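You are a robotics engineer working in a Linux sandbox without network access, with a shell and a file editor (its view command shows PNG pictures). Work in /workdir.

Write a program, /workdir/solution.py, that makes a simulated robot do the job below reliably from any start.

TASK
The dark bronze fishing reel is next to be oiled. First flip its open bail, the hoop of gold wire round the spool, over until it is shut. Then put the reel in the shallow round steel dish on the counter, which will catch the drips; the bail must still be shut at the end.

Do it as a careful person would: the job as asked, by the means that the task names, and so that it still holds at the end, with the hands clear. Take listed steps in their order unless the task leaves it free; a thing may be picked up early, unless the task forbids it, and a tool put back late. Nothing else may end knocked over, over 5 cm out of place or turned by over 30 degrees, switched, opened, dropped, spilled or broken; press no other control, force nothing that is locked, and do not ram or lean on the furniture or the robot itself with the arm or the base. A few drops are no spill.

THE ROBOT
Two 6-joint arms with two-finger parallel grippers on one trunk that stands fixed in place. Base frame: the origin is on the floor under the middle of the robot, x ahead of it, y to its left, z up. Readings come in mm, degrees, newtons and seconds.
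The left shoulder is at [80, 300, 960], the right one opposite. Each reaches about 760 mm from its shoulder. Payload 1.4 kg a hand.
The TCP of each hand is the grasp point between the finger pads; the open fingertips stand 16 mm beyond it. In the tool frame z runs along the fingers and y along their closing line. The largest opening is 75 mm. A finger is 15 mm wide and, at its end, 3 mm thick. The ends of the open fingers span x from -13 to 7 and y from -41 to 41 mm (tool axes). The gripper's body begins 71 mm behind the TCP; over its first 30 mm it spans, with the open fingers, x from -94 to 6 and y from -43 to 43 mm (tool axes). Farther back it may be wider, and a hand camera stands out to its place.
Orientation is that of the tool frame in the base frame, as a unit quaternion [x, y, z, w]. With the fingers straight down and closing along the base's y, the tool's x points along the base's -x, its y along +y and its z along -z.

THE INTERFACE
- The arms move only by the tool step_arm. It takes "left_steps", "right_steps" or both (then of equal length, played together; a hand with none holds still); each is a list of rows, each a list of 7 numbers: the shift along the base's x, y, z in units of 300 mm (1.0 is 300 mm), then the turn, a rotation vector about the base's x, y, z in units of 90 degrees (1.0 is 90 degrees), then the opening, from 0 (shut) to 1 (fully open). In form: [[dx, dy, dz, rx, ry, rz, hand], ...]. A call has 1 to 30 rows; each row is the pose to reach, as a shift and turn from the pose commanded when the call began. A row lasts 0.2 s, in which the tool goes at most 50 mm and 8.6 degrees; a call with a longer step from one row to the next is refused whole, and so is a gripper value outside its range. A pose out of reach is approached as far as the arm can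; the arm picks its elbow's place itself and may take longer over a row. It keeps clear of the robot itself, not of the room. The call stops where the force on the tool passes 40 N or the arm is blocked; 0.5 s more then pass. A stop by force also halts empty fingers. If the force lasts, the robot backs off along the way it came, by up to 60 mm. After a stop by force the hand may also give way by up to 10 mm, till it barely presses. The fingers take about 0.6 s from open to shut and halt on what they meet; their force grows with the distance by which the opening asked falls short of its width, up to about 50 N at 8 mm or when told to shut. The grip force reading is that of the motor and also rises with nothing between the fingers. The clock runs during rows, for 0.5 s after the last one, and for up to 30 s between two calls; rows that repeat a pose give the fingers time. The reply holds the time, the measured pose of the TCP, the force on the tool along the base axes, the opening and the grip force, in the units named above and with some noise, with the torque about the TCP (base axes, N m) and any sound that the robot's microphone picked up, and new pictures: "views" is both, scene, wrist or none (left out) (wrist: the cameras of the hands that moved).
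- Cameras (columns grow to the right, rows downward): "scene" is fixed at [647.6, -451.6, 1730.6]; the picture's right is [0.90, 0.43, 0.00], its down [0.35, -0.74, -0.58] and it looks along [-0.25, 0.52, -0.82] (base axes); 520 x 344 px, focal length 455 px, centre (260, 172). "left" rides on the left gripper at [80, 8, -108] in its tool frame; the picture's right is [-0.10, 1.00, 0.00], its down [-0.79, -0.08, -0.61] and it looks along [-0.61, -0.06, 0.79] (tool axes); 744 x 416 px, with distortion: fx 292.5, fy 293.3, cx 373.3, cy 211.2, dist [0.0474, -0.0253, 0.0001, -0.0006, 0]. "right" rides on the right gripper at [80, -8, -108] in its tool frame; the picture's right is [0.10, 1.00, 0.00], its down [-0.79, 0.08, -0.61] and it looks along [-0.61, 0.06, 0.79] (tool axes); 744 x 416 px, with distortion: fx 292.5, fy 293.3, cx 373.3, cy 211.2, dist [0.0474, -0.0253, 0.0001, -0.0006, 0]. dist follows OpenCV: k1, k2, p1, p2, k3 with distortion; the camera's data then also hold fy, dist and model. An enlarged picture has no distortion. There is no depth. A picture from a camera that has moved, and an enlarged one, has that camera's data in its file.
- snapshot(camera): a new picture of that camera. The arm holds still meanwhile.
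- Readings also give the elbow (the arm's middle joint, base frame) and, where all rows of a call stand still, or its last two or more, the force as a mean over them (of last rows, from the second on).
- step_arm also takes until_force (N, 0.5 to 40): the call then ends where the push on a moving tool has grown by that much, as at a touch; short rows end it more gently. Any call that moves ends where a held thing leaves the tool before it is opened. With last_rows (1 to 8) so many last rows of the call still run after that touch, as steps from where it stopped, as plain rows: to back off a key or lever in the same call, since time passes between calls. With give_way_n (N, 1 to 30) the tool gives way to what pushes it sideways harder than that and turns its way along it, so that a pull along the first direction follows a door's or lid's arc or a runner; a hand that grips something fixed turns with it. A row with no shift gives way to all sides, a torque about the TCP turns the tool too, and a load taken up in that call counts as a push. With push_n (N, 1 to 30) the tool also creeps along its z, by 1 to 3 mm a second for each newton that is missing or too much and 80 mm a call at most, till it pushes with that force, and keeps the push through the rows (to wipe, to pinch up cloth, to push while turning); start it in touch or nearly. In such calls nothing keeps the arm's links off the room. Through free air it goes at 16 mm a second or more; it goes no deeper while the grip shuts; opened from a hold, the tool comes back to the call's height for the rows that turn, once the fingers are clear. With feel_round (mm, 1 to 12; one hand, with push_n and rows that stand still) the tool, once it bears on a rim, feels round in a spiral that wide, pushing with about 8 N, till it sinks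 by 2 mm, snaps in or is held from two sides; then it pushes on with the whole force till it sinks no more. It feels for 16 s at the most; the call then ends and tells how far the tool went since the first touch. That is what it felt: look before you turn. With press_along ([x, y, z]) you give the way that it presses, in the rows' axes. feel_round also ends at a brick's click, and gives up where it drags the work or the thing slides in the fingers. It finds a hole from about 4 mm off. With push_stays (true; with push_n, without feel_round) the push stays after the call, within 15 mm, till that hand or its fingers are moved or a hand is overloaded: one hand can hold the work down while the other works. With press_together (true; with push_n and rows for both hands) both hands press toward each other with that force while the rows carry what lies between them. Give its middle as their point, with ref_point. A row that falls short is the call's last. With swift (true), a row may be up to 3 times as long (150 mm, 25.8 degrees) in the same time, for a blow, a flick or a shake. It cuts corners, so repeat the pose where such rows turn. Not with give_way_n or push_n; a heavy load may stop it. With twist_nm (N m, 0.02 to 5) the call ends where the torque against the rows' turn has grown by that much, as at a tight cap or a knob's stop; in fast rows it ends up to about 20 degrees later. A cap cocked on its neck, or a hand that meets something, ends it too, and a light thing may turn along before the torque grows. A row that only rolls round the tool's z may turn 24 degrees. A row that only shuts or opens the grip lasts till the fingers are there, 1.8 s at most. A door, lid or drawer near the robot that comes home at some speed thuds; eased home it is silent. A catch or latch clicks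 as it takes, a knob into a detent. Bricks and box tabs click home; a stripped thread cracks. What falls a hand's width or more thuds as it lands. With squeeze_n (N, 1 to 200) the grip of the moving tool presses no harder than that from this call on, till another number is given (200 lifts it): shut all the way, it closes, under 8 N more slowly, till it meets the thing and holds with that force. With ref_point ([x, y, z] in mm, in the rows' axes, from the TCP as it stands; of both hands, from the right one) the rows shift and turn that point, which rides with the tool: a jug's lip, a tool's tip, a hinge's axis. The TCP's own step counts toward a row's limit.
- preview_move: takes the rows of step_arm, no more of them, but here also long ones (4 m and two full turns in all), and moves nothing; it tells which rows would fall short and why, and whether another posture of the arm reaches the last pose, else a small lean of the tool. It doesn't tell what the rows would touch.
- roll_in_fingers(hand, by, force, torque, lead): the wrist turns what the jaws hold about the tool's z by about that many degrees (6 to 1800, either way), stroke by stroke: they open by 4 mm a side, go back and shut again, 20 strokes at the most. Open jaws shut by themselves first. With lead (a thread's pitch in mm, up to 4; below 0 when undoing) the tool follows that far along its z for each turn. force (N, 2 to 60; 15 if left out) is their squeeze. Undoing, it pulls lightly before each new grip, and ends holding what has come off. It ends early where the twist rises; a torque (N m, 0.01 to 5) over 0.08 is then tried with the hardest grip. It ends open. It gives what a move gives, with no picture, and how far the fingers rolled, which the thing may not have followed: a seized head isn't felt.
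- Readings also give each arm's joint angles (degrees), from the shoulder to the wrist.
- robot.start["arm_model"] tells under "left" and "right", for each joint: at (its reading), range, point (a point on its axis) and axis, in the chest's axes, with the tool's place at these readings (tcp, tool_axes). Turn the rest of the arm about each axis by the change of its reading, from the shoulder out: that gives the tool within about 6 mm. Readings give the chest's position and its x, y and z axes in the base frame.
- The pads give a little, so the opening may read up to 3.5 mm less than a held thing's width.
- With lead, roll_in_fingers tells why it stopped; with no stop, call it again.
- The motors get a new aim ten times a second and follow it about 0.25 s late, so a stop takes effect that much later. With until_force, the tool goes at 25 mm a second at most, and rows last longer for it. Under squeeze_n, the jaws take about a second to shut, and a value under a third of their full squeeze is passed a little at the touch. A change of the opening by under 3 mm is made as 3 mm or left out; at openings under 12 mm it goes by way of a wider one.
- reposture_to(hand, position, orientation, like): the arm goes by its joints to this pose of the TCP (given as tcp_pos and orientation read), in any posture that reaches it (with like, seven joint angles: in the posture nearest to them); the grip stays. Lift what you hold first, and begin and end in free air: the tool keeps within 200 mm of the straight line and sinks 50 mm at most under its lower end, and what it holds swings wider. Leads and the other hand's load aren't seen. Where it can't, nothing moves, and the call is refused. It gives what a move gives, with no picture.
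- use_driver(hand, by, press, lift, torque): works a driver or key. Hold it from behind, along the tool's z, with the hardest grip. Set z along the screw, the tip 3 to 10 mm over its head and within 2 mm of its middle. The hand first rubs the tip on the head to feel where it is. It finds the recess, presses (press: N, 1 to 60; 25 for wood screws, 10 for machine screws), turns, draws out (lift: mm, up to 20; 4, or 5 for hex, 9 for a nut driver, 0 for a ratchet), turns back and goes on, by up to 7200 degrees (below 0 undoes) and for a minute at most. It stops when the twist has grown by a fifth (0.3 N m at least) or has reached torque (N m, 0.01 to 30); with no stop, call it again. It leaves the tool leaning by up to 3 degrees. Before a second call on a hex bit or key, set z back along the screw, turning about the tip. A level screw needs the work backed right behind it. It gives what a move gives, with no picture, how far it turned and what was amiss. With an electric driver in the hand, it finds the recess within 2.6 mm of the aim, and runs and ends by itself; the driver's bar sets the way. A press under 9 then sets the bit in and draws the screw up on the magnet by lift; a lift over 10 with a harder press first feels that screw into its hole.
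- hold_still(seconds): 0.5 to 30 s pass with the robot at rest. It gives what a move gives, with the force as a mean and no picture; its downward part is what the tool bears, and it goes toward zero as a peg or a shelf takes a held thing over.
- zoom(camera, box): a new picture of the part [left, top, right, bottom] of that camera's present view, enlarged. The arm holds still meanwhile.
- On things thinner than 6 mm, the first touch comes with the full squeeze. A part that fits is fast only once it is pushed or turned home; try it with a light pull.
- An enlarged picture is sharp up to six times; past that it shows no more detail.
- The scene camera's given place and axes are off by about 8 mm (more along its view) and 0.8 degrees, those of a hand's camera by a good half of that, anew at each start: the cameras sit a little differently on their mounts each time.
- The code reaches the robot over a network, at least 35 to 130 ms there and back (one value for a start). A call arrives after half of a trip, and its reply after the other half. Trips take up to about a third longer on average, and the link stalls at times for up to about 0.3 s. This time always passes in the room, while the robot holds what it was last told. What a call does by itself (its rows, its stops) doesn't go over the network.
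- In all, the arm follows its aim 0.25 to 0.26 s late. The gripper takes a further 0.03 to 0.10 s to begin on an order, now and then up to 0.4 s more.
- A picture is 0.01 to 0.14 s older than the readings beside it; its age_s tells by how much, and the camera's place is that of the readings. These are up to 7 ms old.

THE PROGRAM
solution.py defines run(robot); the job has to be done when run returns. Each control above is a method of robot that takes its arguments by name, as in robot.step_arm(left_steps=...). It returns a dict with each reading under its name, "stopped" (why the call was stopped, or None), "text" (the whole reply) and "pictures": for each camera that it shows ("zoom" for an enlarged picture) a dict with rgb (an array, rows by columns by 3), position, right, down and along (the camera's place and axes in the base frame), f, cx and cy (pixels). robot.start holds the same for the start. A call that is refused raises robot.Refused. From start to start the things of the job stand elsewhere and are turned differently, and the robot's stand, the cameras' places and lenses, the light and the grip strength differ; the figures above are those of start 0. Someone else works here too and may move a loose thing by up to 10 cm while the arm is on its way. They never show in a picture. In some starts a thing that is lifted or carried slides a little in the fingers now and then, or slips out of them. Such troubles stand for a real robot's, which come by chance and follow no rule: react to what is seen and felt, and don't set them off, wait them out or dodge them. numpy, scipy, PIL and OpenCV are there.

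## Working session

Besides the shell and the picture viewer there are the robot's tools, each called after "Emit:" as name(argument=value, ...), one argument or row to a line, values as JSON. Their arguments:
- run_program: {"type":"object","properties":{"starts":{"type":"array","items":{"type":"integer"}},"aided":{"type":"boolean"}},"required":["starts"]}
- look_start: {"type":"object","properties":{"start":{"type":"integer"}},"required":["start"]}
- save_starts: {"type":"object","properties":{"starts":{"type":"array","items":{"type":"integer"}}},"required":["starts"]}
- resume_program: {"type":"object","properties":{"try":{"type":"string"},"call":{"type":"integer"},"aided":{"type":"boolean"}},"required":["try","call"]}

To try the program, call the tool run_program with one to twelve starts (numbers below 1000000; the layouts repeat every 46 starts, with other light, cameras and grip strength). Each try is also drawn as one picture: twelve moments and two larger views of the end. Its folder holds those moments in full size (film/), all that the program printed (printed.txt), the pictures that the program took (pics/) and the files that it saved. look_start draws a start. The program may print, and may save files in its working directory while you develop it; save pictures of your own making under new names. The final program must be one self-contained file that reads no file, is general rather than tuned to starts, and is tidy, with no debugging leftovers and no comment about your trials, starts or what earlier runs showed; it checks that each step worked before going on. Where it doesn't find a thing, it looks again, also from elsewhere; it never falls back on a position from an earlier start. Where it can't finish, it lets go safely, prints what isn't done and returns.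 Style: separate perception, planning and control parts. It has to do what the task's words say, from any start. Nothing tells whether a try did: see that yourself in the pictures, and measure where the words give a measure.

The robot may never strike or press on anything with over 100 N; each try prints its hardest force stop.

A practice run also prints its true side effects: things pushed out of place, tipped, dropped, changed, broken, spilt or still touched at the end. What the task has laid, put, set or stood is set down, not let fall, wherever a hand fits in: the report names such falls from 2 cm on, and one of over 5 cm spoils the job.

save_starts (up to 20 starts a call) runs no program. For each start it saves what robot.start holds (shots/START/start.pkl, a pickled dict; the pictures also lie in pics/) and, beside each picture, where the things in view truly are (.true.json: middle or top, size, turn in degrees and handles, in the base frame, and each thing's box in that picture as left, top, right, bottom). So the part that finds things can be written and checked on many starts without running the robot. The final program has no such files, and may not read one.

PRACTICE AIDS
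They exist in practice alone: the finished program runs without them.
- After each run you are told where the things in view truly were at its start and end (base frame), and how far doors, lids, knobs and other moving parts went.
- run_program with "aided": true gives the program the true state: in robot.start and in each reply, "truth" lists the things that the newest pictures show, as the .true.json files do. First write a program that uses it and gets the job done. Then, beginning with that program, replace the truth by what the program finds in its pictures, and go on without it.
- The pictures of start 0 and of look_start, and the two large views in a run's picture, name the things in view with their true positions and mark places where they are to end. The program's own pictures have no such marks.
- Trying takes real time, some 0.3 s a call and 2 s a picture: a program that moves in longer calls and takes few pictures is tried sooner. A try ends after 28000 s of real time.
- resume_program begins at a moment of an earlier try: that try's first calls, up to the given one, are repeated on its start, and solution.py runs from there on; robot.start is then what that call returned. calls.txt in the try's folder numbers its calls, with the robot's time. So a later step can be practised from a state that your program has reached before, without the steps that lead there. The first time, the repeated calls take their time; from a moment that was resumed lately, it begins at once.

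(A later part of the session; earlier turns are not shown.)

Emit:
run_program(
  starts=[2,3,1,10],
  aided=true,
)

```text
start 2: the program ran to its end; ended at 0 s after 1 calls; force stops 0; side effects: none; picture: runs/005_start2/film.png
truly, at the start (base frame, mm): bronze reel bail middle [415.0, 27.0, 987.0], turned to 118.0 degrees (shut 0.0, open 118.0); bronze reel middle [475.0, 67.0, 949.0], turned 78.0 degrees; parts dish middle [396.0, -280.0, 911.0], turned -7.0 degrees; bronze reel anti-reverse switch middle [412.0, 83.0, 944.0], turned to -22.0 degrees (shut -22.0, open 22.0); bronze reel rotor middle [436.0, 62.0, 960.0], turned to -1.8 degrees (shut 0.0, open 360.0); bronze reel spool middle [438.0, 46.0, 980.0], turned 78.0 degrees; bronze reel drag knob middle [439.0, 28.0, 1002.0], turned 78.0 degrees; bronze reel crank middle [430.0, 40.0, 917.0], turned to -0.3 degrees (shut 0.0, open 360.0); bronze reel grip middle [420.0, -14.0, 917.0], turned to 1.9 degrees (shut 0.0, open 360.0)
truly, at the end (base frame, mm): bronze reel bail middle [415.0, 27.0, 987.0], turned to 118.0 degrees (shut 0.0, open 118.0); bronze reel middle [475.0, 67.0, 949.0], turned 78.0 degrees; parts dish middle [396.0, -280.0, 911.0], turned -7.0 degrees; bronze reel anti-reverse switch middle [412.0, 83.0, 944.0], turned to -22.0 degrees (shut -22.0, open 22.0); bronze reel rotor middle [436.0, 62.0, 960.0], turned to -1.8 degrees (shut 0.0, open 360.0); bronze reel spool middle [438.0, 46.0, 980.0], turned 78.0 degrees; bronze reel drag knob middle [439.0, 28.0, 1002.0], turned 78.0 degrees; bronze reel crank middle [430.0, 40.0, 917.0], turned to -0.3 degrees (shut 0.0, open 360.0); bronze reel grip middle [420.0, -14.0, 917.0], turned to 1.9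 degrees (shut 0.0, open 360.0)
truly, parts that move: bronze reel bail turns from 0 (shut) to 118 (open) degrees: 118 at the start, 118 to 118 on the way, 118 at the end; bronze reel anti-reverse switch turns from -22 (shut) to 22 (open) degrees: -22 at the start, -22 to -22 on the way, -22 at the end; bronze reel rotor turns from 0 (shut) to 360 (open) degrees: -1.8 at the start, -1.8 to -1.8 on the way, -1.8 at the end; bronze reel crank turns from 0 (shut) to 360 (open) degrees: -0.3 at the start, -0.3 to -0.3 on the way, -0.3 at the end; bronze reel grip turns from 0 (shut) to 360 (open) degrees: 1.9 at the start, 1.9 to 1.9 on the way, 1.9 at the end
[{'name': 'bronze reel bail', 'centre': [415.0, 27.0, 987.0], 'handles': [[430.0, -10.0, 990.0]], 'moves': 'turns', 'axis': [0.98, -0.1, -0.14], 'pivot': [438.0, 46.0, 980.0], 'now': 118.0, 'shut_open': [0.0, 118.0]}, {'name': 'bronze reel', 'centre': [475.0, 67.0, 949.0], 'size': [41.0, 118.0, 125.0], 'yaw': 78.0, 'tilt': 40, 'foot_top_z': [880.0, 1019.0]}, {'name': 'parts dish', 'centre': [396.0, -280.0, 911.0], 'size': [124.0, 121.0, 23.0], 'yaw': -7.0, 'tilt': 0, 'foot_top_z': [900.0, 923.0]}, {'name': 'bronze reel anti-reverse switch', 'centre': [412.0, 83.0, 944.0], 'moves': 'turns', 'axis': [0.05, -0.63, 0.77], 'pivot': [416.0, 81.0, 943.0], 'now': -22.0, 'shut_open': [-22.0, 22.0]}, {'name': 'bronze reel rotor', 'centre': [436.0, 62.0, 960.0], 'moves': 'turns', 'axis': [-0.05, 0.63, -0.77], 'pivot': [436.0, 65.0, 957.0], 'now': -1.8, 'shut_open': [0.0, 360.0]}, {'name': 'bronze reel spool', 'centre': [438.0, 46.0, 980.0], 'size': [59.0, 57.0, 49.0], 'yaw': 78.0, 'tilt': 40, 'foot_top_z': [939.0, 1021.0]}, {'name': 'bronze reel drag knob', 'centre': [439.0, 28.0, 1002.0], 'size': [36.0, 36.0, 16.0], 'yaw': 78.0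, 'tilt': 40, 'foot_top_z': [982.0, 1022.0]}, {'name': 'bronze reel crank', 'centre': [430.0, 40.0, 917.0], 'handles': [[420.0, -13.0, 918.0]], 'moves': 'turns', 'axis': [-0.16, -0.77, -0.62], 'pivot': [440.0, 87.0, 928.0], 'now': -0.3, 'shut_open': [0.0, 360.0]}, {'name': 'bronze reel grip', 'centre': [420.0, -14.0, 917.0], 'moves': 'turns', 'axis': [0.16, 0.77, 0.62], 'pivot': [422.0, 0.0, 927.0], 'now': 1.9, 'shut_open': [0.0, 360.0]}]
3.44 times; it has an f, cx and cy of its own
{'position': array([ 659.3,  488.9, 1641.3]), 'right': array([-0.8215,  0.5702,  0.    ]), 'down': array([ 0.3739,  0.5387, -0.755 ]), 'along': array([-0.4305, -0.6202, -0.6558]), 'f': 1625.6, 'cx': 401.0, 'cy': -216.7, 'age_s': 0.036, 'rgb': (344, 520, 3)}

start 3: the program ran to its end; ended at 0 s after 1 calls; force stops 0; side effects: none; picture: runs/005_start3/film.png
truly, at the start (base frame, mm): bronze reel bail middle [457.0, -52.0, 987.0], turned to 118.0 degrees (shut 0.0, open 118.0); bronze reel middle [499.0, 7.0, 949.0], turned 100.0 degrees; parts dish middle [412.0, -173.0, 911.0], turned 1.0 degrees; bronze reel anti-reverse switch middle [434.0, -2.0, 944.0], turned to -22.0 degrees (shut -22.0, open 22.0); bronze reel rotor middle [465.0, -12.0, 960.0], turned to 0.7 degrees (shut 0.0, open 360.0); bronze reel spool middle [472.0, -27.0, 980.0], turned 100.0 degrees; bronze reel drag knob middle [480.0, -43.0, 1002.0], turned 100.0 degrees; bronze reel crank middle [467.0, -35.0, 917.0], turned to 0.1 degrees (shut 0.0, open 360.0); bronze reel grip middle [477.0, -89.0, 917.0], turned to 4.2 degrees (shut 0.0, open 360.0)
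truly, at the end (base frame, mm): bronze reel bail middle [457.0, -52.0, 987.0], turned to 118.0 degrees (shut 0.0, open 118.0); bronze reel middle [499.0, 7.0, 949.0], turned 100.0 degrees; parts dish middle [412.0, -173.0, 911.0], turned 1.0 degrees; bronze reel anti-reverse switch middle [434.0, -2.0, 944.0], turned to -22.0 degrees (shut -22.0, open 22.0); bronze reel rotor middle [465.0, -12.0, 960.0], turned to 0.7 degrees (shut 0.0, open 360.0); bronze reel spool middle [472.0, -27.0, 980.0], turned 100.0 degrees; bronze reel drag knob middle [480.0, -43.0, 1002.0], turned 100.0 degrees; bronze reel crank middle [467.0, -35.0, 917.0], turned to 0.1 degrees (shut 0.0, open 360.0); bronze reel grip middle [477.0, -89.0, 917.0], turned to 4.2 degrees (shut 0.0, open 360.0)
truly, parts that move: bronze reel bail turns from 0 (shut) to 118 (open) degrees: 118 at the start, 118 to 118 on the way, 118 at the end; bronze reel anti-reverse switch turns from -22 (shut) to 22 (open) degrees: -22 at the start, -22 to -22 on the way, -22 at the end; bronze reel rotor turns from 0 (shut) to 360 (open) degrees: 0.7 at the start, 0.7 to 0.7 on the way, 0.7 at the end; bronze reel crank turns from 0 (shut) to 360 (open) degrees: 0.1 at the start, 0.1 to 0.1 on the way, 0.1 at the end; bronze reel grip turns from 0 (shut) to 360 (open) degrees: 4.2 at the start, 4.2 to 4.2 on the way, 4.2 at the end
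[{'name': 'bronze reel bail', 'centre': [457.0, -52.0, 987.0], 'handles': [[484.0, -82.0, 990.0]], 'moves': 'turns', 'axis': [0.96, 0.24, -0.17], 'pivot': [472.0, -27.0, 980.0], 'now': 118.0, 'shut_open': [0.0, 118.0]}, {'name': 'bronze reel', 'centre': [499.0, 7.0, 949.0], 'size': [41.0, 118.0, 125.0], 'yaw': 100.0, 'tilt': 40, 'foot_top_z': [880.0, 1019.0]}, {'name': 'parts dish', 'centre': [412.0, -173.0, 911.0], 'size': [124.0, 121.0, 23.0], 'yaw': 1.0, 'tilt': 0, 'foot_top_z': [900.0, 923.0]}, {'name': 'bronze reel anti-reverse switch', 'centre': [434.0, -2.0, 944.0], 'moves': 'turns', 'axis': [0.28, -0.57, 0.77], 'pivot': [439.0, -2.0, 943.0], 'now': -22.0, 'shut_open': [-22.0, 22.0]}, {'name': 'bronze reel rotor', 'centre': [465.0, -12.0, 960.0], 'moves': 'turns', 'axis': [-0.28, 0.57, -0.77], 'pivot': [464.0, -10.0, 957.0], 'now': 0.7, 'shut_open': [0.0, 360.0]}, {'name': 'bronze reel spool', 'centre': [472.0, -27.0, 980.0], 'size': [59.0, 57.0, 49.0], 'yaw': 100.0, 'tilt': 40, 'foot_top_z': [939.0, 1021.0]}, {'name': 'bronze reel drag knob', 'centre': [480.0, -43.0, 1002.0], 'size': [36.0, 36.0, 16.0], 'yaw': 100.0, 'tilt': 40, 'foot_top_z': [982.0, 1022.0]}, {'name': 'bronze reel crank', 'centre': [467.0, -35.0, 917.0], 'handles': [[477.0, -88.0, 918.0]], 'moves': 'turns', 'axis': [0.13, -0.77, -0.62], 'pivot': [459.0, 12.0, 928.0], 'now': 0.1, 'shut_open': [0.0, 360.0]}, {'name': 'bronze reel grip', 'centre': [477.0, -89.0, 917.0], 'moves': 'turns', 'axis': [-0.13, 0.77, 0.62], 'pivot': [474.0, -76.0, 927.0], 'now': 4.2, 'shut_open': [0.0, 360.0]}]
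3.44 times; it has an f, cx and cy of its own
{'position': array([ 940.6, -464.7, 1598.6]), 'right': array([0.5727, 0.8198, 0.    ]), 'down': array([ 0.4894, -0.3419, -0.8022]), 'along': array([-0.6576,  0.4594, -0.597 ]), 'f': 1625.6, 'cx': 98.3, 'cy': -75.7, 'age_s': 0.013, 'rgb': (344, 520, 3)}

start 1: the program ran to its end; ended at 0 s after 1 calls; force stops 0; side effects: none; picture: runs/005_start1/film.png
truly, at the start (base frame, mm): bronze reel bail middle [661.0, 131.0, 987.0], turned to 118.0 degrees (shut 0.0, open 118.0); bronze reel middle [588.0, 134.0, 949.0], turned -138.0 degrees; parts dish middle [561.0, -121.0, 911.0], turned -14.0 degrees; bronze reel drag knob middle [641.0, 145.0, 1002.0], turned -138.0 degrees; bronze reel spool middle [631.0, 129.0, 980.0], turned -138.0 degrees; bronze reel rotor middle [622.0, 115.0, 960.0], turned to -1.8 degrees (shut 0.0, open 360.0); bronze reel anti-reverse switch middle [630.0, 84.0, 944.0], turned to -22.0 degrees (shut -22.0, open 22.0)
truly, at the end (base frame, mm): bronze reel bail middle [661.0, 131.0, 987.0], turned to 118.0 degrees (shut 0.0, open 118.0); bronze reel middle [588.0, 134.0, 949.0], turned -138.0 degrees; parts dish middle [561.0, -121.0, 911.0], turned -14.0 degrees; bronze reel drag knob middle [641.0, 145.0, 1002.0], turned -138.0 degrees; bronze reel spool middle [631.0, 129.0, 980.0], turned -138.0 degrees; bronze reel rotor middle [622.0, 115.0, 960.0], turned to -1.8 degrees (shut 0.0, open 360.0); bronze reel anti-reverse switch middle [630.0, 84.0, 944.0], turned to -22.0 degrees (shut -22.0, open 22.0); bronze reel grip middle [681.0, 167.0, 917.0], turned to 1.8 degrees (shut 0.0, open 360.0)
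truly, parts that move: bronze reel bail turns from 0 (shut) to 118 (open) degrees: 118 at the start, 118 to 118 on the way, 118 at the end; bronze reel rotor turns from 0 (shut) to 360 (open) degrees: -1.8 at the start, -1.8 to -1.8 on the way, -1.8 at the end; bronze reel anti-reverse switch turns from -22 (shut) to 22 (open) degrees: -22 at the start, -22 to -22 on the way, -22 at the end; bronze reel grip turns from 0 (shut) to 360 (open) degrees: 1.8 at the start, 1.8 to 1.8 on the way, 1.8 at the end
[{'name': 'bronze reel bail', 'centre': [661.0, 131.0, 987.0], 'handles': [[670.0, 170.0, 990.0]], 'moves': 'turns', 'axis': [-0.74, 0.66, -0.14], 'pivot': [631.0, 129.0, 980.0], 'now': 118.0, 'shut_open': [0.0, 118.0]}, {'name': 'bronze reel', 'centre': [588.0, 134.0, 949.0], 'size': [41.0, 118.0, 125.0], 'yaw': -138.0, 'tilt': 40, 'foot_top_z': [880.0, 1019.0]}, {'name': 'parts dish', 'centre': [561.0, -121.0, 911.0], 'size': [124.0, 121.0, 23.0], 'yaw': -14.0, 'tilt': 0, 'foot_top_z': [900.0, 923.0]}, {'name': 'bronze reel drag knob', 'centre': [641.0, 145.0, 1002.0], 'size': [36.0, 36.0, 16.0], 'yaw': -138.0, 'tilt': 40, 'foot_top_z': [982.0, 1022.0]}, {'name': 'bronze reel spool', 'centre': [631.0, 129.0, 980.0], 'size': [59.0, 57.0, 49.0], 'yaw': -138.0, 'tilt': 40, 'foot_top_z': [939.0, 1021.0]}, {'name': 'bronze reel rotor', 'centre': [622.0, 115.0, 960.0], 'moves': 'turns', 'axis': [-0.33, -0.54, -0.77], 'pivot': [621.0, 113.0, 957.0], 'now': -1.8, 'shut_open': [0.0, 360.0]}, {'name': 'bronze reel anti-reverse switch', 'centre': [630.0, 84.0, 944.0], 'moves': 'turns', 'axis': [0.33, 0.54, 0.77], 'pivot': [628.0, 88.0, 943.0], 'now': -22.0, 'shut_open': [-22.0, 22.0]}]
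3.44 times; it has an f, cx and cy of its own
{'position': array([ 281.4, -577.7, 1814.6]), 'right': array([ 0.937 , -0.3493,  0.    ]), 'down': array([-0.2598, -0.6969, -0.6685]), 'along': array([ 0.2335,  0.6264, -0.7437]), 'f': 1625.6, 'cx': 149.9, 'cy': 185.8, 'age_s': 0.123, 'rgb': (344, 520, 3)}

start 10: the program ran to its end; ended at 0 s after 1 calls; force stops 0; side effects: none; picture: runs/005_start10/film.png
truly, at the start (base frame, mm): bronze reel bail middle [592.0, 269.0, 986.0], turned to 118.0 degrees (shut 0.0, open 118.0); bronze reel middle [532.0, 227.0, 949.0], turned -101.0 degrees; parts dish middle [627.0, -161.0, 911.0], turned 78.0 degrees; bronze reel rotor middle [571.0, 233.0, 960.0], turned to -2.8 degrees (shut 0.0, open 360.0); bronze reel spool middle [569.0, 249.0, 980.0], turned -101.0 degrees; bronze reel drag knob middle [568.0, 268.0, 1002.0], turned -101.0 degrees
truly, at the end (base frame, mm): bronze reel bail middle [592.0, 269.0, 986.0], turned to 118.0 degrees (shut 0.0, open 118.0); bronze reel middle [532.0, 227.0, 949.0], turned -101.0 degrees; parts dish middle [627.0, -161.0, 911.0], turned 78.0 degrees; bronze reel crank middle [577.0, 256.0, 917.0], turned to -0.5 degrees (shut 0.0, open 360.0); bronze reel grip middle [586.0, 310.0, 917.0], turned to 1.7 degrees (shut 0.0, open 360.0); bronze reel rotor middle [571.0, 233.0, 960.0], turned to -2.8 degrees (shut 0.0, open 360.0); bronze reel spool middle [569.0, 249.0, 980.0], turned -101.0 degrees; bronze reel drag knob middle [568.0, 268.0, 1002.0], turned -101.0 degrees; bronze reel anti-reverse switch middle [596.0, 213.0, 944.0], turned to -22.0 degrees (shut -22.0, open 22.0)
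truly, parts that move: bronze reel bail turns from 0 (shut) to 118 (open) degrees: 118 at the start, 118 to 118 on the way, 118 at the end; bronze reel rotor turns from 0 (shut) to 360 (open) degrees: -2.8 at the start, -2.8 to -2.8 on the way, -2.8 at the end; bronze reel crank turns from 0 (shut) to 360 (open) degrees: -0.5 at the start, -0.5 to -0.5 on the way, -0.5 at the end; bronze reel grip turns from 0 (shut) to 360 (open) degrees: 1.7 at the start, 1.7 to 1.7 on the way, 1.7 at the end; bronze reel anti-reverse switch turns from -22 (shut) to 22 (open) degrees: -22 at the start, -22 to -22 on the way, -22 at the end
[{'name': 'bronze reel bail', 'centre': [592.0, 269.0, 986.0], 'handles': [[575.0, 306.0, 990.0]], 'moves': 'turns', 'axis': [-0.99, 0.06, -0.13], 'pivot': [569.0, 250.0, 980.0], 'now': 118.0, 'shut_open': [0.0, 118.0]}, {'name': 'bronze reel', 'centre': [532.0, 227.0, 949.0], 'size': [41.0, 118.0, 125.0], 'yaw': -101.0, 'tilt': 40, 'foot_top_z': [880.0, 1019.0]}, {'name': 'parts dish', 'centre': [627.0, -161.0, 911.0], 'size': [124.0, 121.0, 23.0], 'yaw': 78.0, 'tilt': 0, 'foot_top_z': [900.0, 923.0]}, {'name': 'bronze reel rotor', 'centre': [571.0, 233.0, 960.0], 'moves': 'turns', 'axis': [0.06, -0.63, -0.77], 'pivot': [571.0, 231.0, 957.0], 'now': -2.8, 'shut_open': [0.0, 360.0]}, {'name': 'bronze reel spool', 'centre': [569.0, 249.0, 980.0], 'size': [59.0, 57.0, 49.0], 'yaw': -101.0, 'tilt': 40, 'foot_top_z': [939.0, 1021.0]}, {'name': 'bronze reel drag knob', 'centre': [568.0, 268.0, 1002.0], 'size': [36.0, 36.0, 16.0], 'yaw': -101.0, 'tilt': 40, 'foot_top_z': [982.0, 1022.0]}]
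3.44 times; it has an f, cx and cy of its own
{'position': array([ 970.7, -176.1, 1787.5]), 'right': array([0.3929, 0.9196, 0.    ]), 'down': array([ 0.765 , -0.3268, -0.555 ]), 'along': array([-0.5103,  0.218 , -0.8319]), 'f': 1389.9, 'cx': -66.8, 'cy': 151.4, 'age_s': 0.098, 'rgb': (344, 520, 3)}
```

```bash
cd /workdir; ls runs/005_start2 runs/005_start2/*; cat runs/005_start2/calls.txt; python3 -c "
import cv2,glob,numpy as np
ims=[cv2.imread(sorted(glob.glob(f'runs/005_start{s}/pics/*zoom*.png'))[0]) for s in (2,3,1,10)]
ims=[cv2.resize(i,None,fx=1.6,fy=1.6,interpolation=cv2.INTER_CUBIC) for i in ims]
cv2.imwrite('viz/a.png',np.vstack([np.hstack(ims[:2]),np.hstack(ims[2:])]))"
```

```text
runs/005_start2/calls.txt
runs/005_start2/film.png
runs/005_start2/printed.txt
runs/005_start2/solution.py

runs/005_start2:
calls.txt
film
film.png
pics
printed.txt
solution.py

runs/005_start2/film:
00_0s.png
01_0s.png
02_0s.png
03_0s.png
04_0s.png
05_0s.png
06_0s.png
07_0s.png
08_0s.png
09_0s.png
10_0s.png
11_0s.png

runs/005_start2/pics:
000_left.json
000_left.png
000_right.json
000_right.png
000_scene.json
000_scene.png
001_zoom.json
001_zoom.png
1 0.1 s zoom
```

View /workdir/viz/a.png

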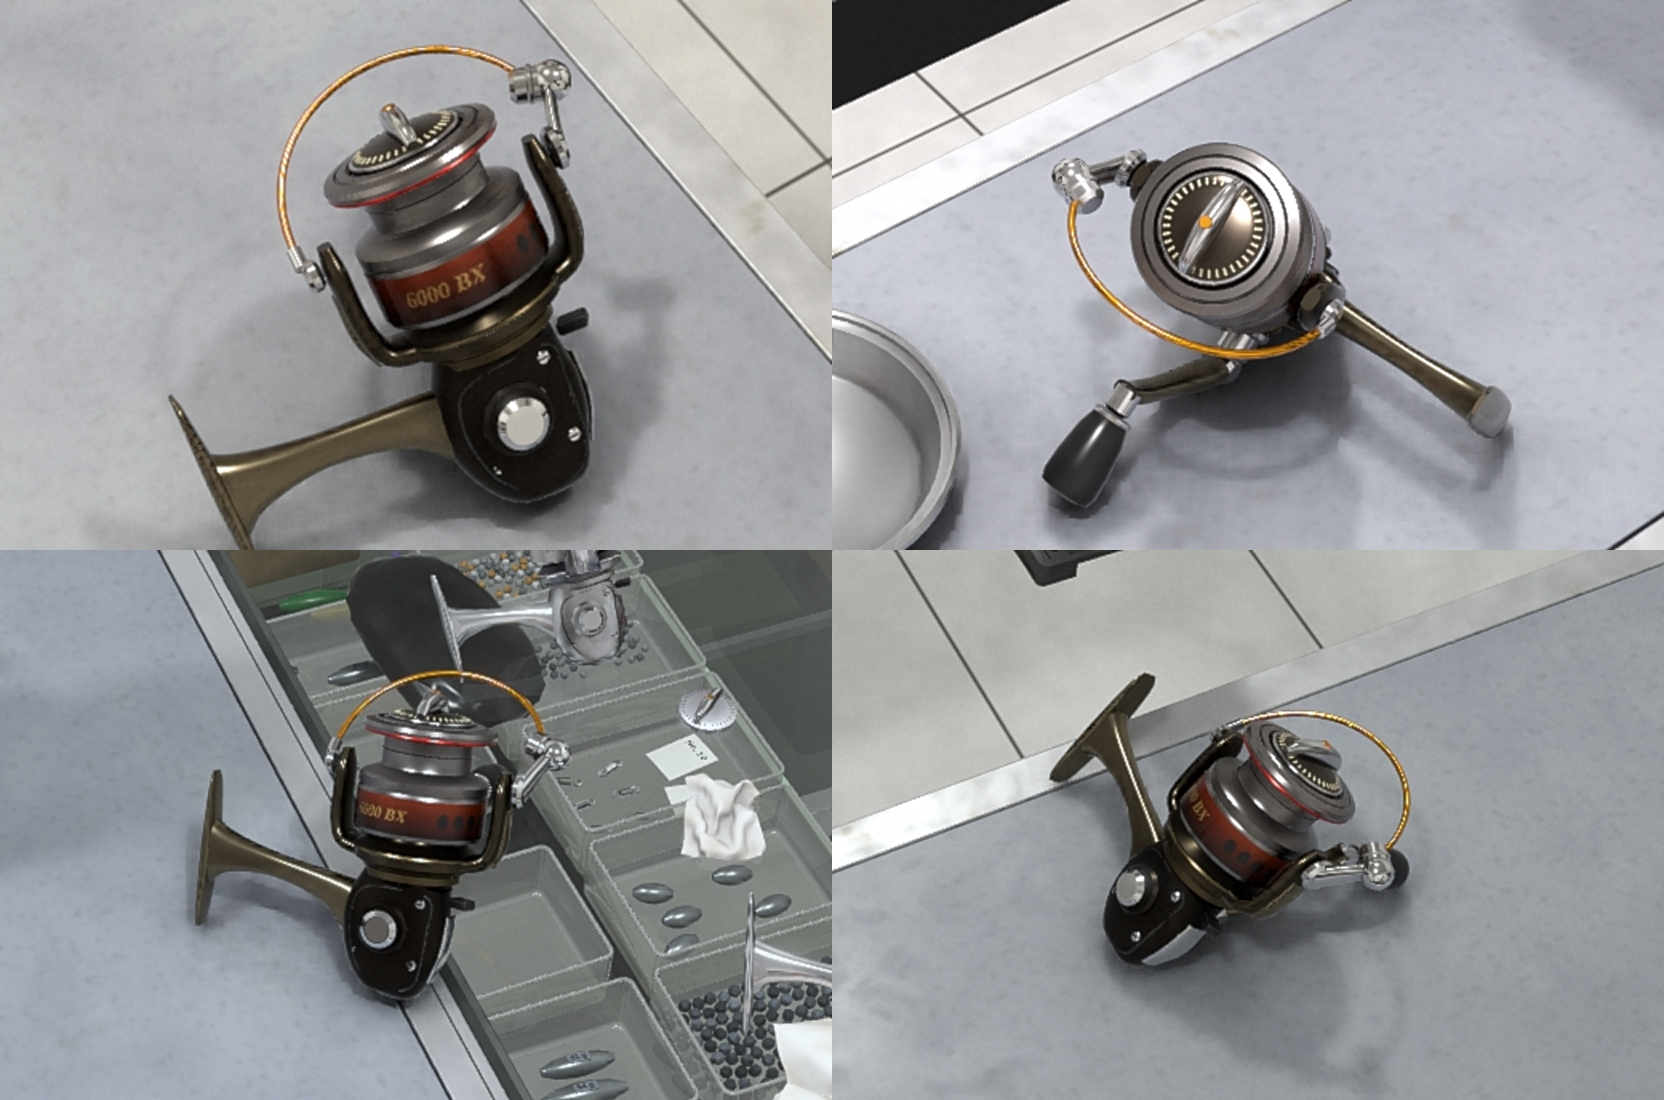

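View /workdir/runs/005_start2/film.png

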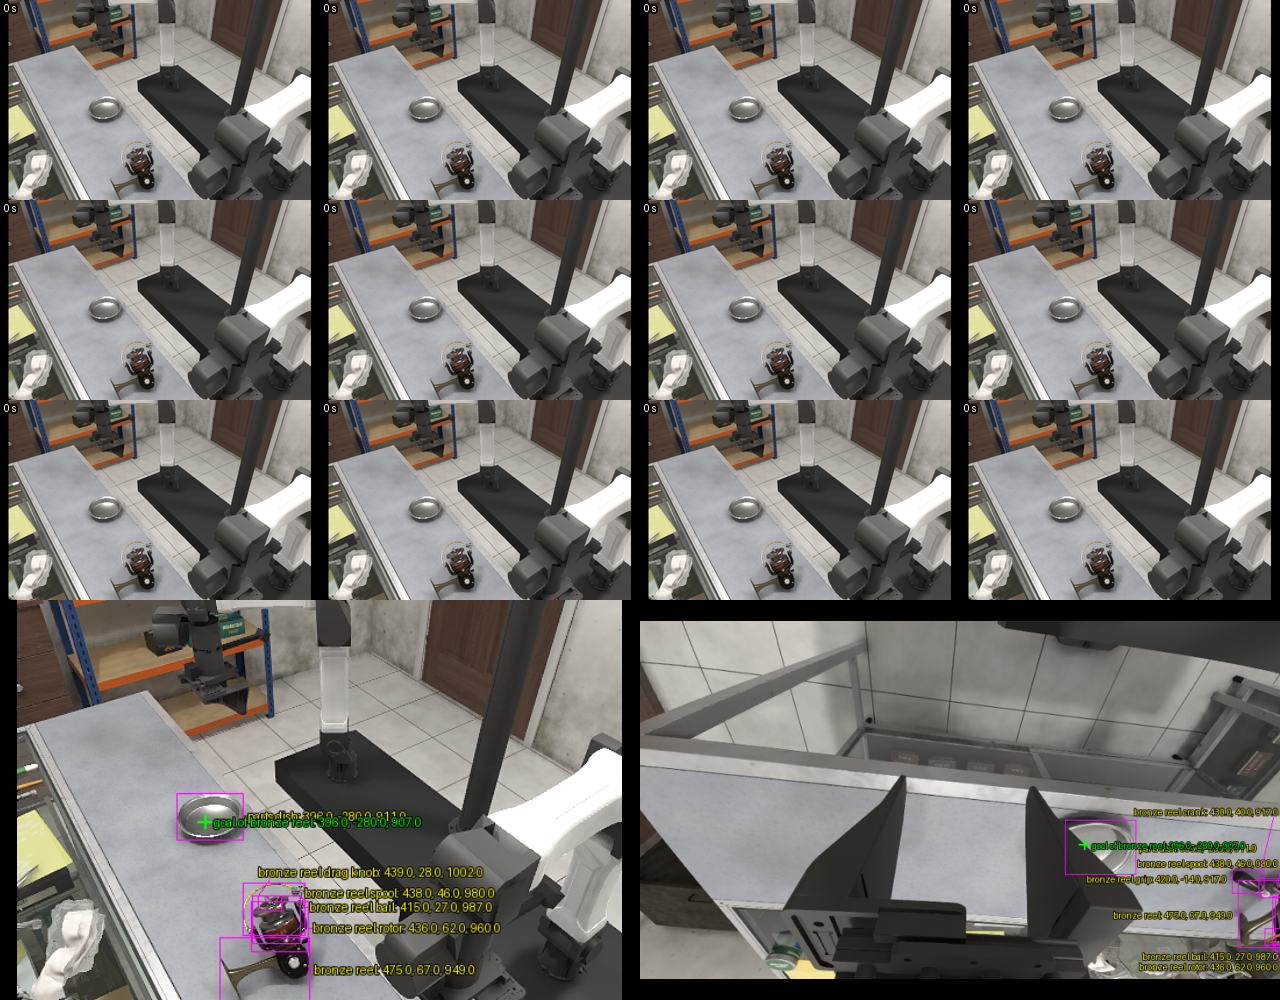

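View /workdir/viz/m2.png

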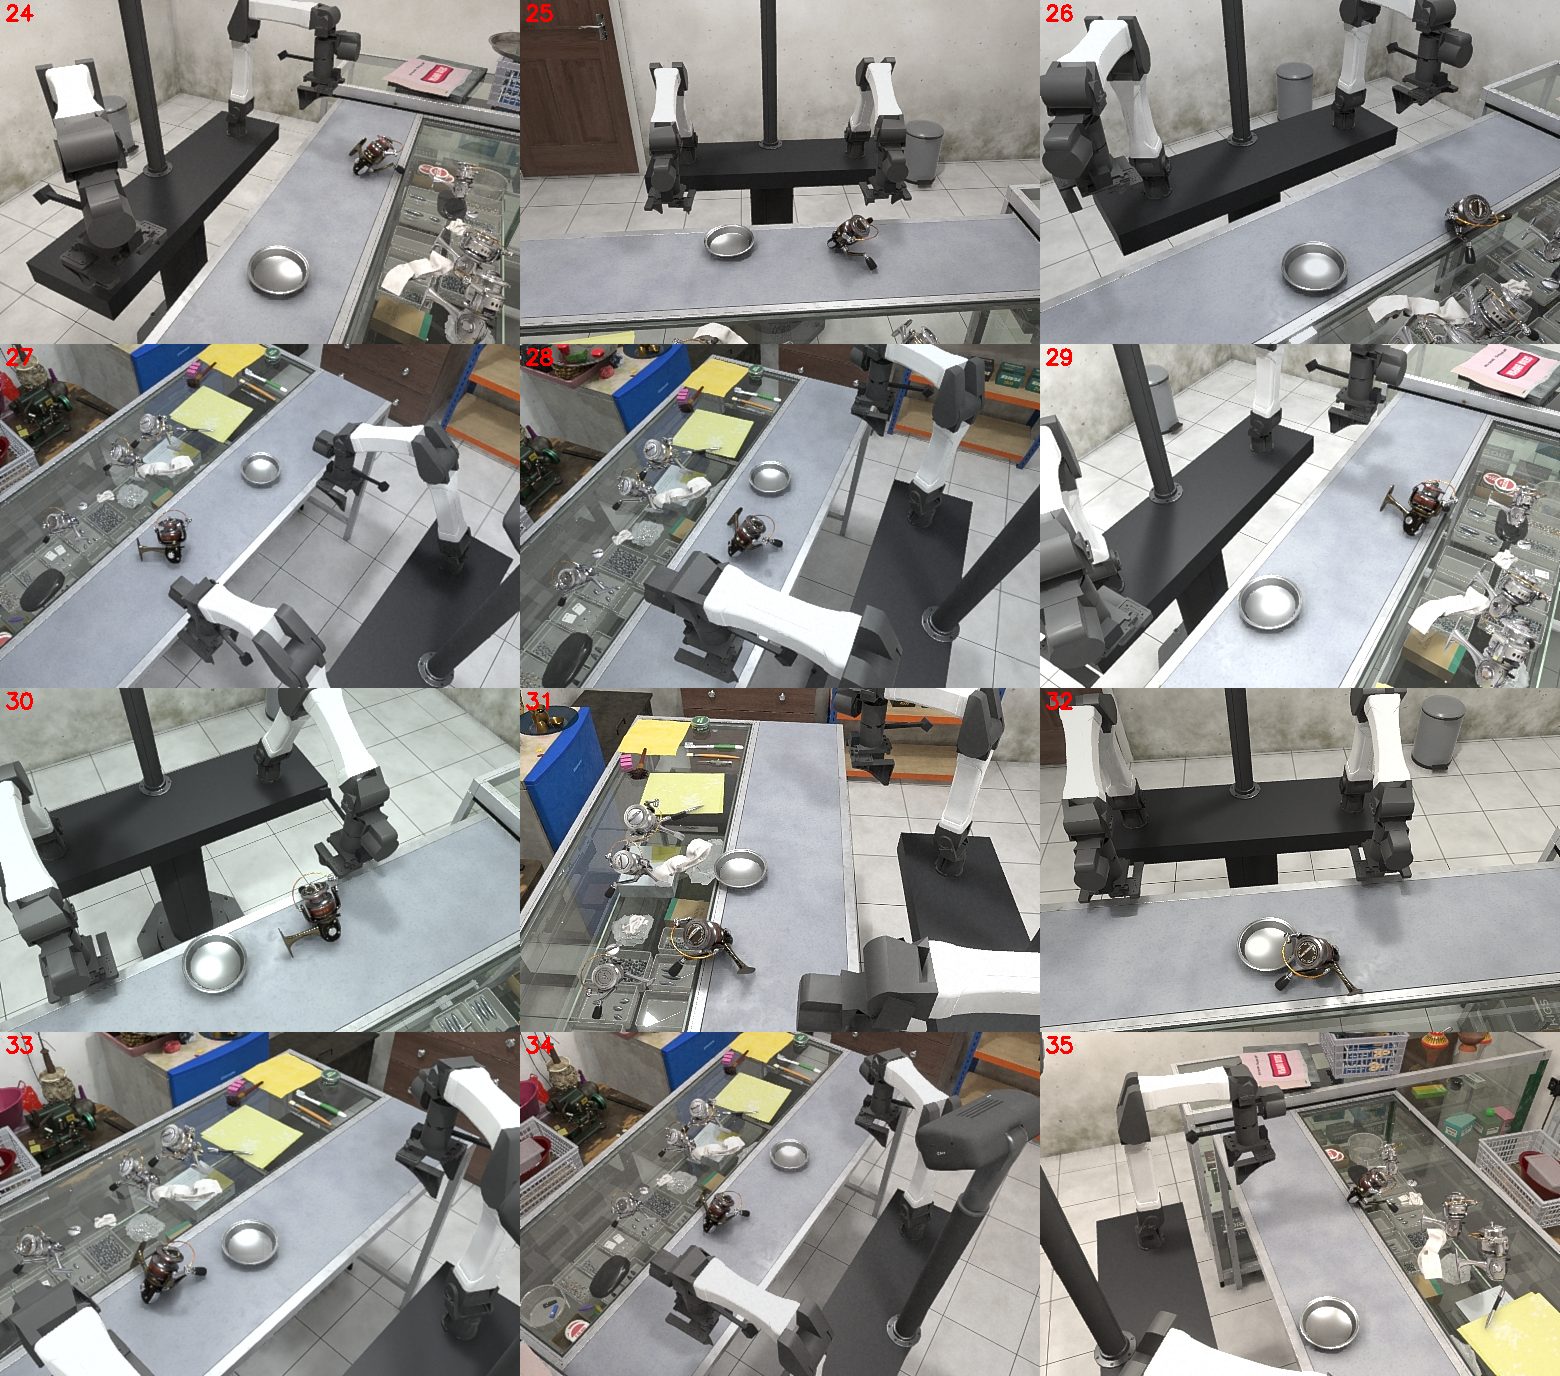

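View /workdir/viz/m3.png

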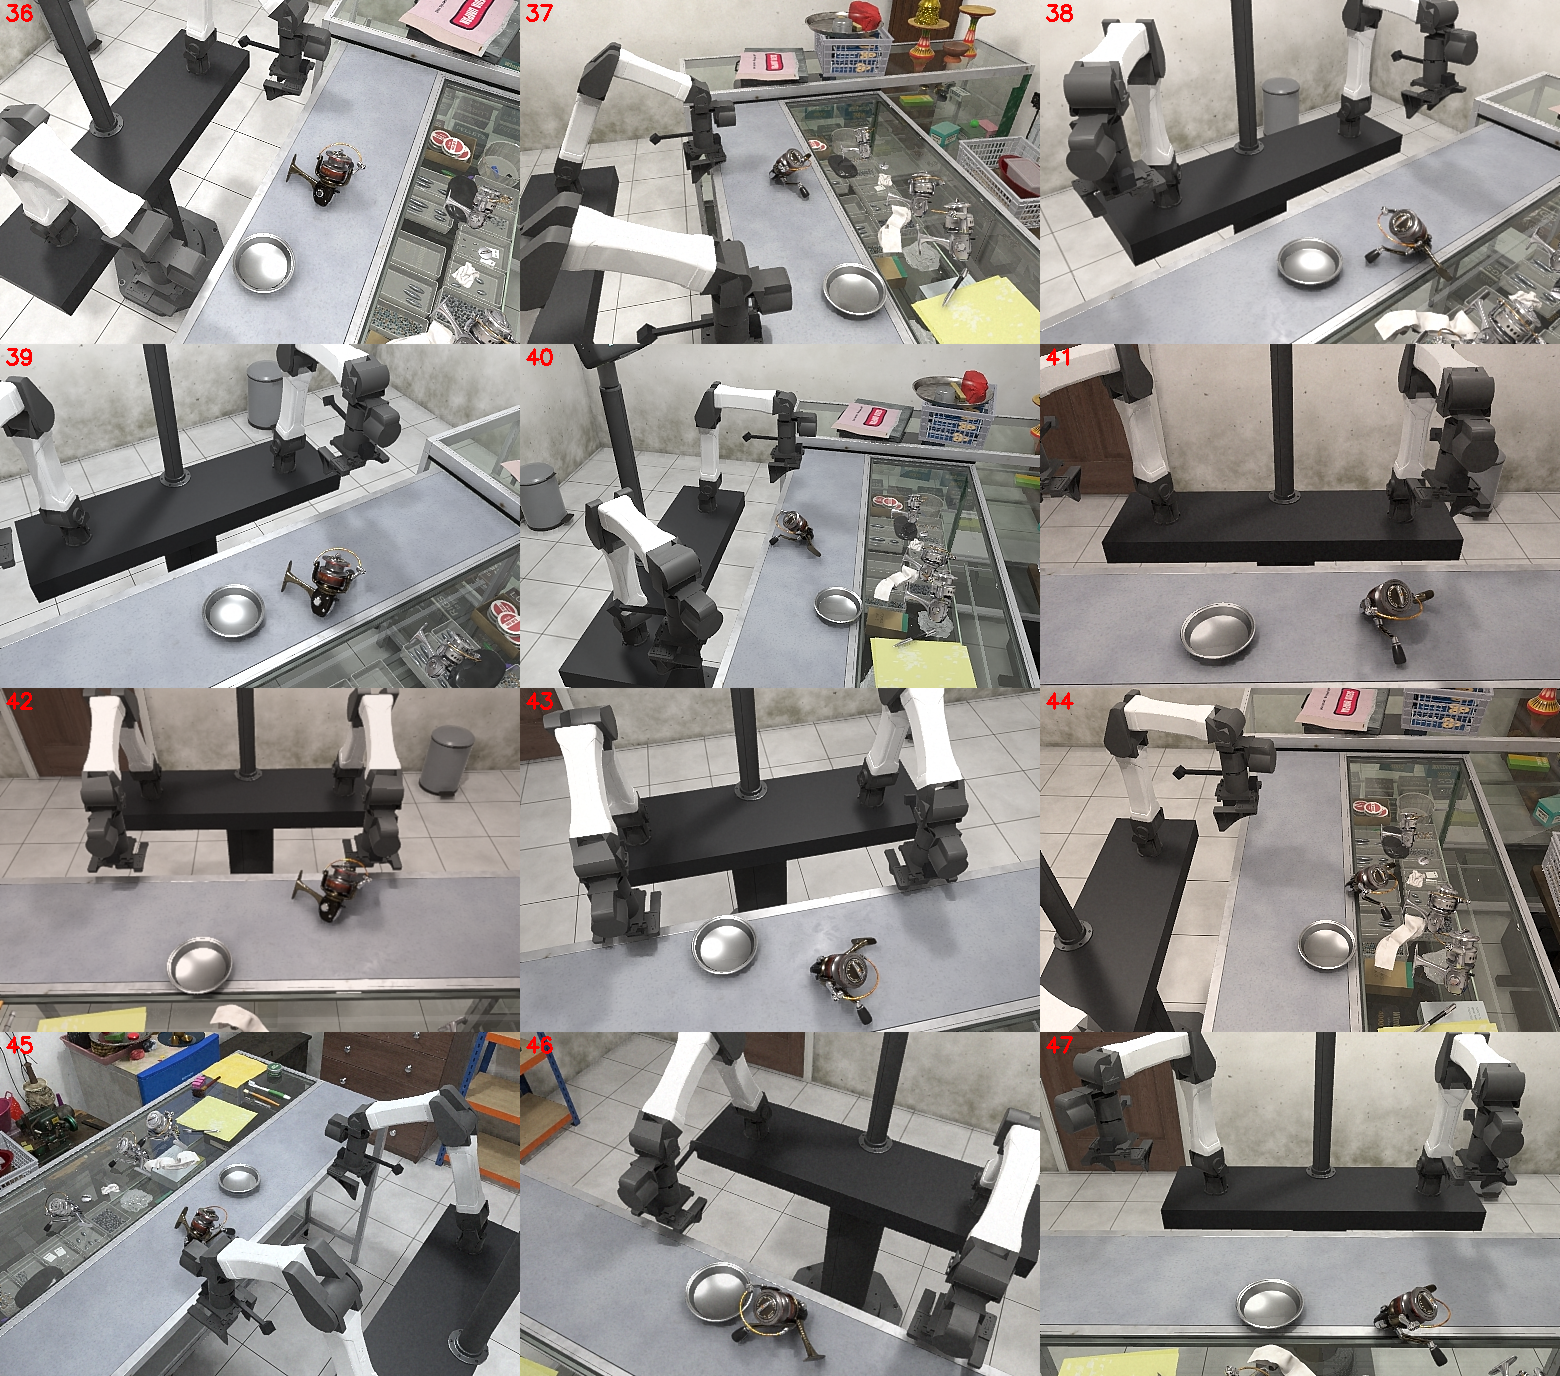

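```bash
cd /workdir; cat > dev/frame.py <<'E'
import pickle, json, numpy as np
from scipy.spatial.transform import Rotation as Ro
np.set_printoptions(precision=3,suppress=True,linewidth=200)
acc={}
G=[]
for s in range(46):
    t=json.load(open(f'shots/{s}/pics/000_scene.true.json'))['things']
    T={x['name'].replace('bronze reel','').strip():x for x in t}
    if 'rotor' not in T or 'crank' not in T: continue
    Z=-np.array(T['rotor']['axis']);Y=-np.array(T['crank']['axis']);X=np.cross(Y,Z)
    U,_,V=np.linalg.svd(np.c_[X,Y,Z]);R=U@V
    o=np.array(T['rotor']['pivot'])
    psi=np.arctan2(R[1,2],R[0,2])
    G.append(np.r_[(Ro.from_euler('z',-psi).as_matrix()@R).ravel(),o[2],(np.degrees(psi)-T['']['yaw'])%360])
    for n,x in T.items():
        if 'dish' in n: continue
        for k in('centre','pivot'):
            if k in x: acc.setdefault(n+':'+k,[]).append((np.array(x[k])-o)@R)
        if 'handles' in x: acc.setdefault(n+':h',[]).append((np.array(x['handles'][0])-o)@R)
        if 'axis' in x: acc.setdefault(n+':axis',[]).append(np.array(x['axis'])@R)
for k,v in acc.items(): print(k,np.mean(v,0),np.std(v,0),len(v))
print(np.mean(G,0),np.std(G,0))
R=np.mean(G,0)[:9].reshape(3,3); print(Ro.from_matrix(R).as_euler('ZYZ',degrees=True))
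for s in (0,1,2,5,44):
  d=pickle.load(open(f'shots/{s}/start.pkl','rb'))
  for h in('left','right'):
    m=d['arm_model'][h];P=np.array(m['point']);A=np.array(m['axis']);q=np.array(m['at'])
    # undo joints to zero pose
    tcp=np.array(m['tcp']);ax=np.array(m['tool_axes'])
    for j in range(7):
        if not A[j].any(): continue
        r=Ro.from_rotvec(-np.radians(q[j])*A[j]/np.linalg.norm(A[j]))
        P[j+1:]=r.apply(P[j+1:]-P[j])+P[j];A[j+1:]=r.apply(A[j+1:]);tcp=r.apply(tcp-P[j])+P[j];ax=r.apply(ax)
    if s<2: print(s,h,'\n',np.c_[P,A],tcp,ax.ravel())
    else: print(s,h,tcp,d['chest position'])
E
python3 dev/frame.py
```

```text
bail:centre [-21.72  -13.736  45.588] [0.477 0.453 0.39 ] 40
bail:pivot [ 0.031  0.189 29.683] [0.428 0.3   0.253] 40
bail:h [ -3.748 -37.672  72.457] [0.613 0.3   0.291] 40
bail:axis [1.    0.002 0.001] [0.003 0.012 0.004] 40
:centre [39.347  3.533 -6.044] [0.45  0.356 0.279] 40
rotor:centre [0.07  0.211 3.733] [0.444 0.321 0.254] 40
rotor:pivot [0. 0. 0.] [0. 0. 0.] 40
rotor:axis [-0.     0.001 -0.999] [0.    0.002 0.002] 40
crank:centre [  2.23  -44.509 -15.621] [0.41  0.276 0.245] 40
crank:pivot [  5.606  -0.019 -36.573] [0.373 0.288 0.228] 40
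crank:h [ -3.455 -86.039  18.091] [0.418 0.265 0.269] 40
crank:axis [-0.    -0.999  0.001] [0.    0.003 0.002] 40
spool:centre [-0.04   0.365 29.528] [0.378 0.271 0.242] 40
grip:centre [ -3.496 -87.526  17.988] [0.438 0.3   0.306] 36
grip:pivot [ -3.417 -70.611  17.347] [0.433 0.339 0.303] 36
grip:axis [ 0.     0.999 -0.001] [0.    0.003 0.002] 36
drag knob:centre [ 0.048  0.122 58.272] [0.425 0.296 0.247] 40
anti-reverse switch:centre [-24.098   2.019 -22.885] [0.512 0.197 0.224] 17
anti-reverse switch:pivot [-19.581   0.66  -22.261] [0.337 0.243 0.228] 17
anti-reverse switch:axis [-0.    -0.     0.999] [0.    0.002 0.002] 17
[  0.17   -0.752   0.637   0.975   0.221  -0.     -0.141   0.621   0.771 957.    196.35 ] [0.003 0.001 0.001 0.001 0.004 0.    0.003 0.001 0.001 0.    0.352]
[ 0.    39.552 77.239]
0 left 
 [[ 60.    300.    -40.9     0.      0.     -1.   ]
 [ 80.    300.005   0.     -0.      1.      0.   ]
 [ 80.    300.005   0.      0.      0.      0.   ]
 [ 80.043 300.023 263.993  -0.      1.     -0.   ]
 [ 20.081 299.98  509.018  -0.      1.     -0.   ]
 [-19.414 299.987 582.944  -1.     -0.      0.   ]
 [ 20.173 264.703 582.961   0.      1.     -0.   ]] [ 64.134 133.647 582.938] [ 1.  0. -0.  0. -0.  1. -0. -1.  0.]
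0 right 
 [[  60.    -300.     -40.9      0.       0.       1.   ]
 [  80.    -300.009    0.       0.       1.       0.   ]
 [  80.    -300.009    0.       0.       0.       0.   ]
 [  79.989 -299.961  263.993    0.       1.       0.   ]
 [  20.006 -299.944  508.988    0.       1.      -0.   ]
 [ -19.54  -299.961  582.957    1.      -0.       0.   ]
 [  19.951 -264.637  583.035    0.       1.       0.   ]] [  63.943 -133.698  583.023] [ 1. -0.  0.  0.  0. -1.  0.  1.  0.]
1 left 
 [[ 60.    300.    -40.9     0.      0.     -1.   ]
 [ 80.    299.985  -0.     -0.      1.      0.   ]
 [ 80.    299.985  -0.      0.      0.      0.   ]
 [ 80.007 299.957 264.027  -0.      1.     -0.   ]
 [ 20.044 300.021 509.027  -0.      1.      0.   ]
 [-19.45  299.987 583.054  -1.     -0.      0.   ]
 [ 20.041 264.71  583.096  -0.      1.     -0.   ]] [ 64.118 133.766 583.068] [ 1.  0.  0. -0.  0.  1.  0. -1.  0.]
1 right 
 [[  60.    -300.     -40.9      0.       0.       1.   ]
 [  80.042 -299.958    0.      -0.       1.       0.   ]
 [  80.042 -299.958    0.       0.       0.       0.   ]
 [  79.994 -299.949  263.967   -0.       1.       0.   ]
 [  20.031 -299.983  509.065   -0.       1.       0.   ]
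 [ -19.418 -299.964  583.063    1.       0.      -0.   ]
 [  20.109 -264.651  583.139   -0.       1.       0.   ]] [  64.084 -133.704  583.089] [ 1.  0. -0. -0.  0. -1. -0.  1.  0.]
2 left [ 64.048 133.682 582.998] [-0.0, -0.2, 960.0]
2 right [  64.029 -133.699  583.005] [-0.0, -0.2, 960.0]
5 left [ 63.947 133.73  582.912] [0.0, -0.0, 960.0]
5 right [  64.022 -133.669  583.005] [0.0, -0.0, 960.0]
44 left [ 64.019 133.692 583.115] [-0.1, 0.2, 960.0]
44 right [  63.975 -133.69   583.062] [-0.1, 0.2, 960.0]
```

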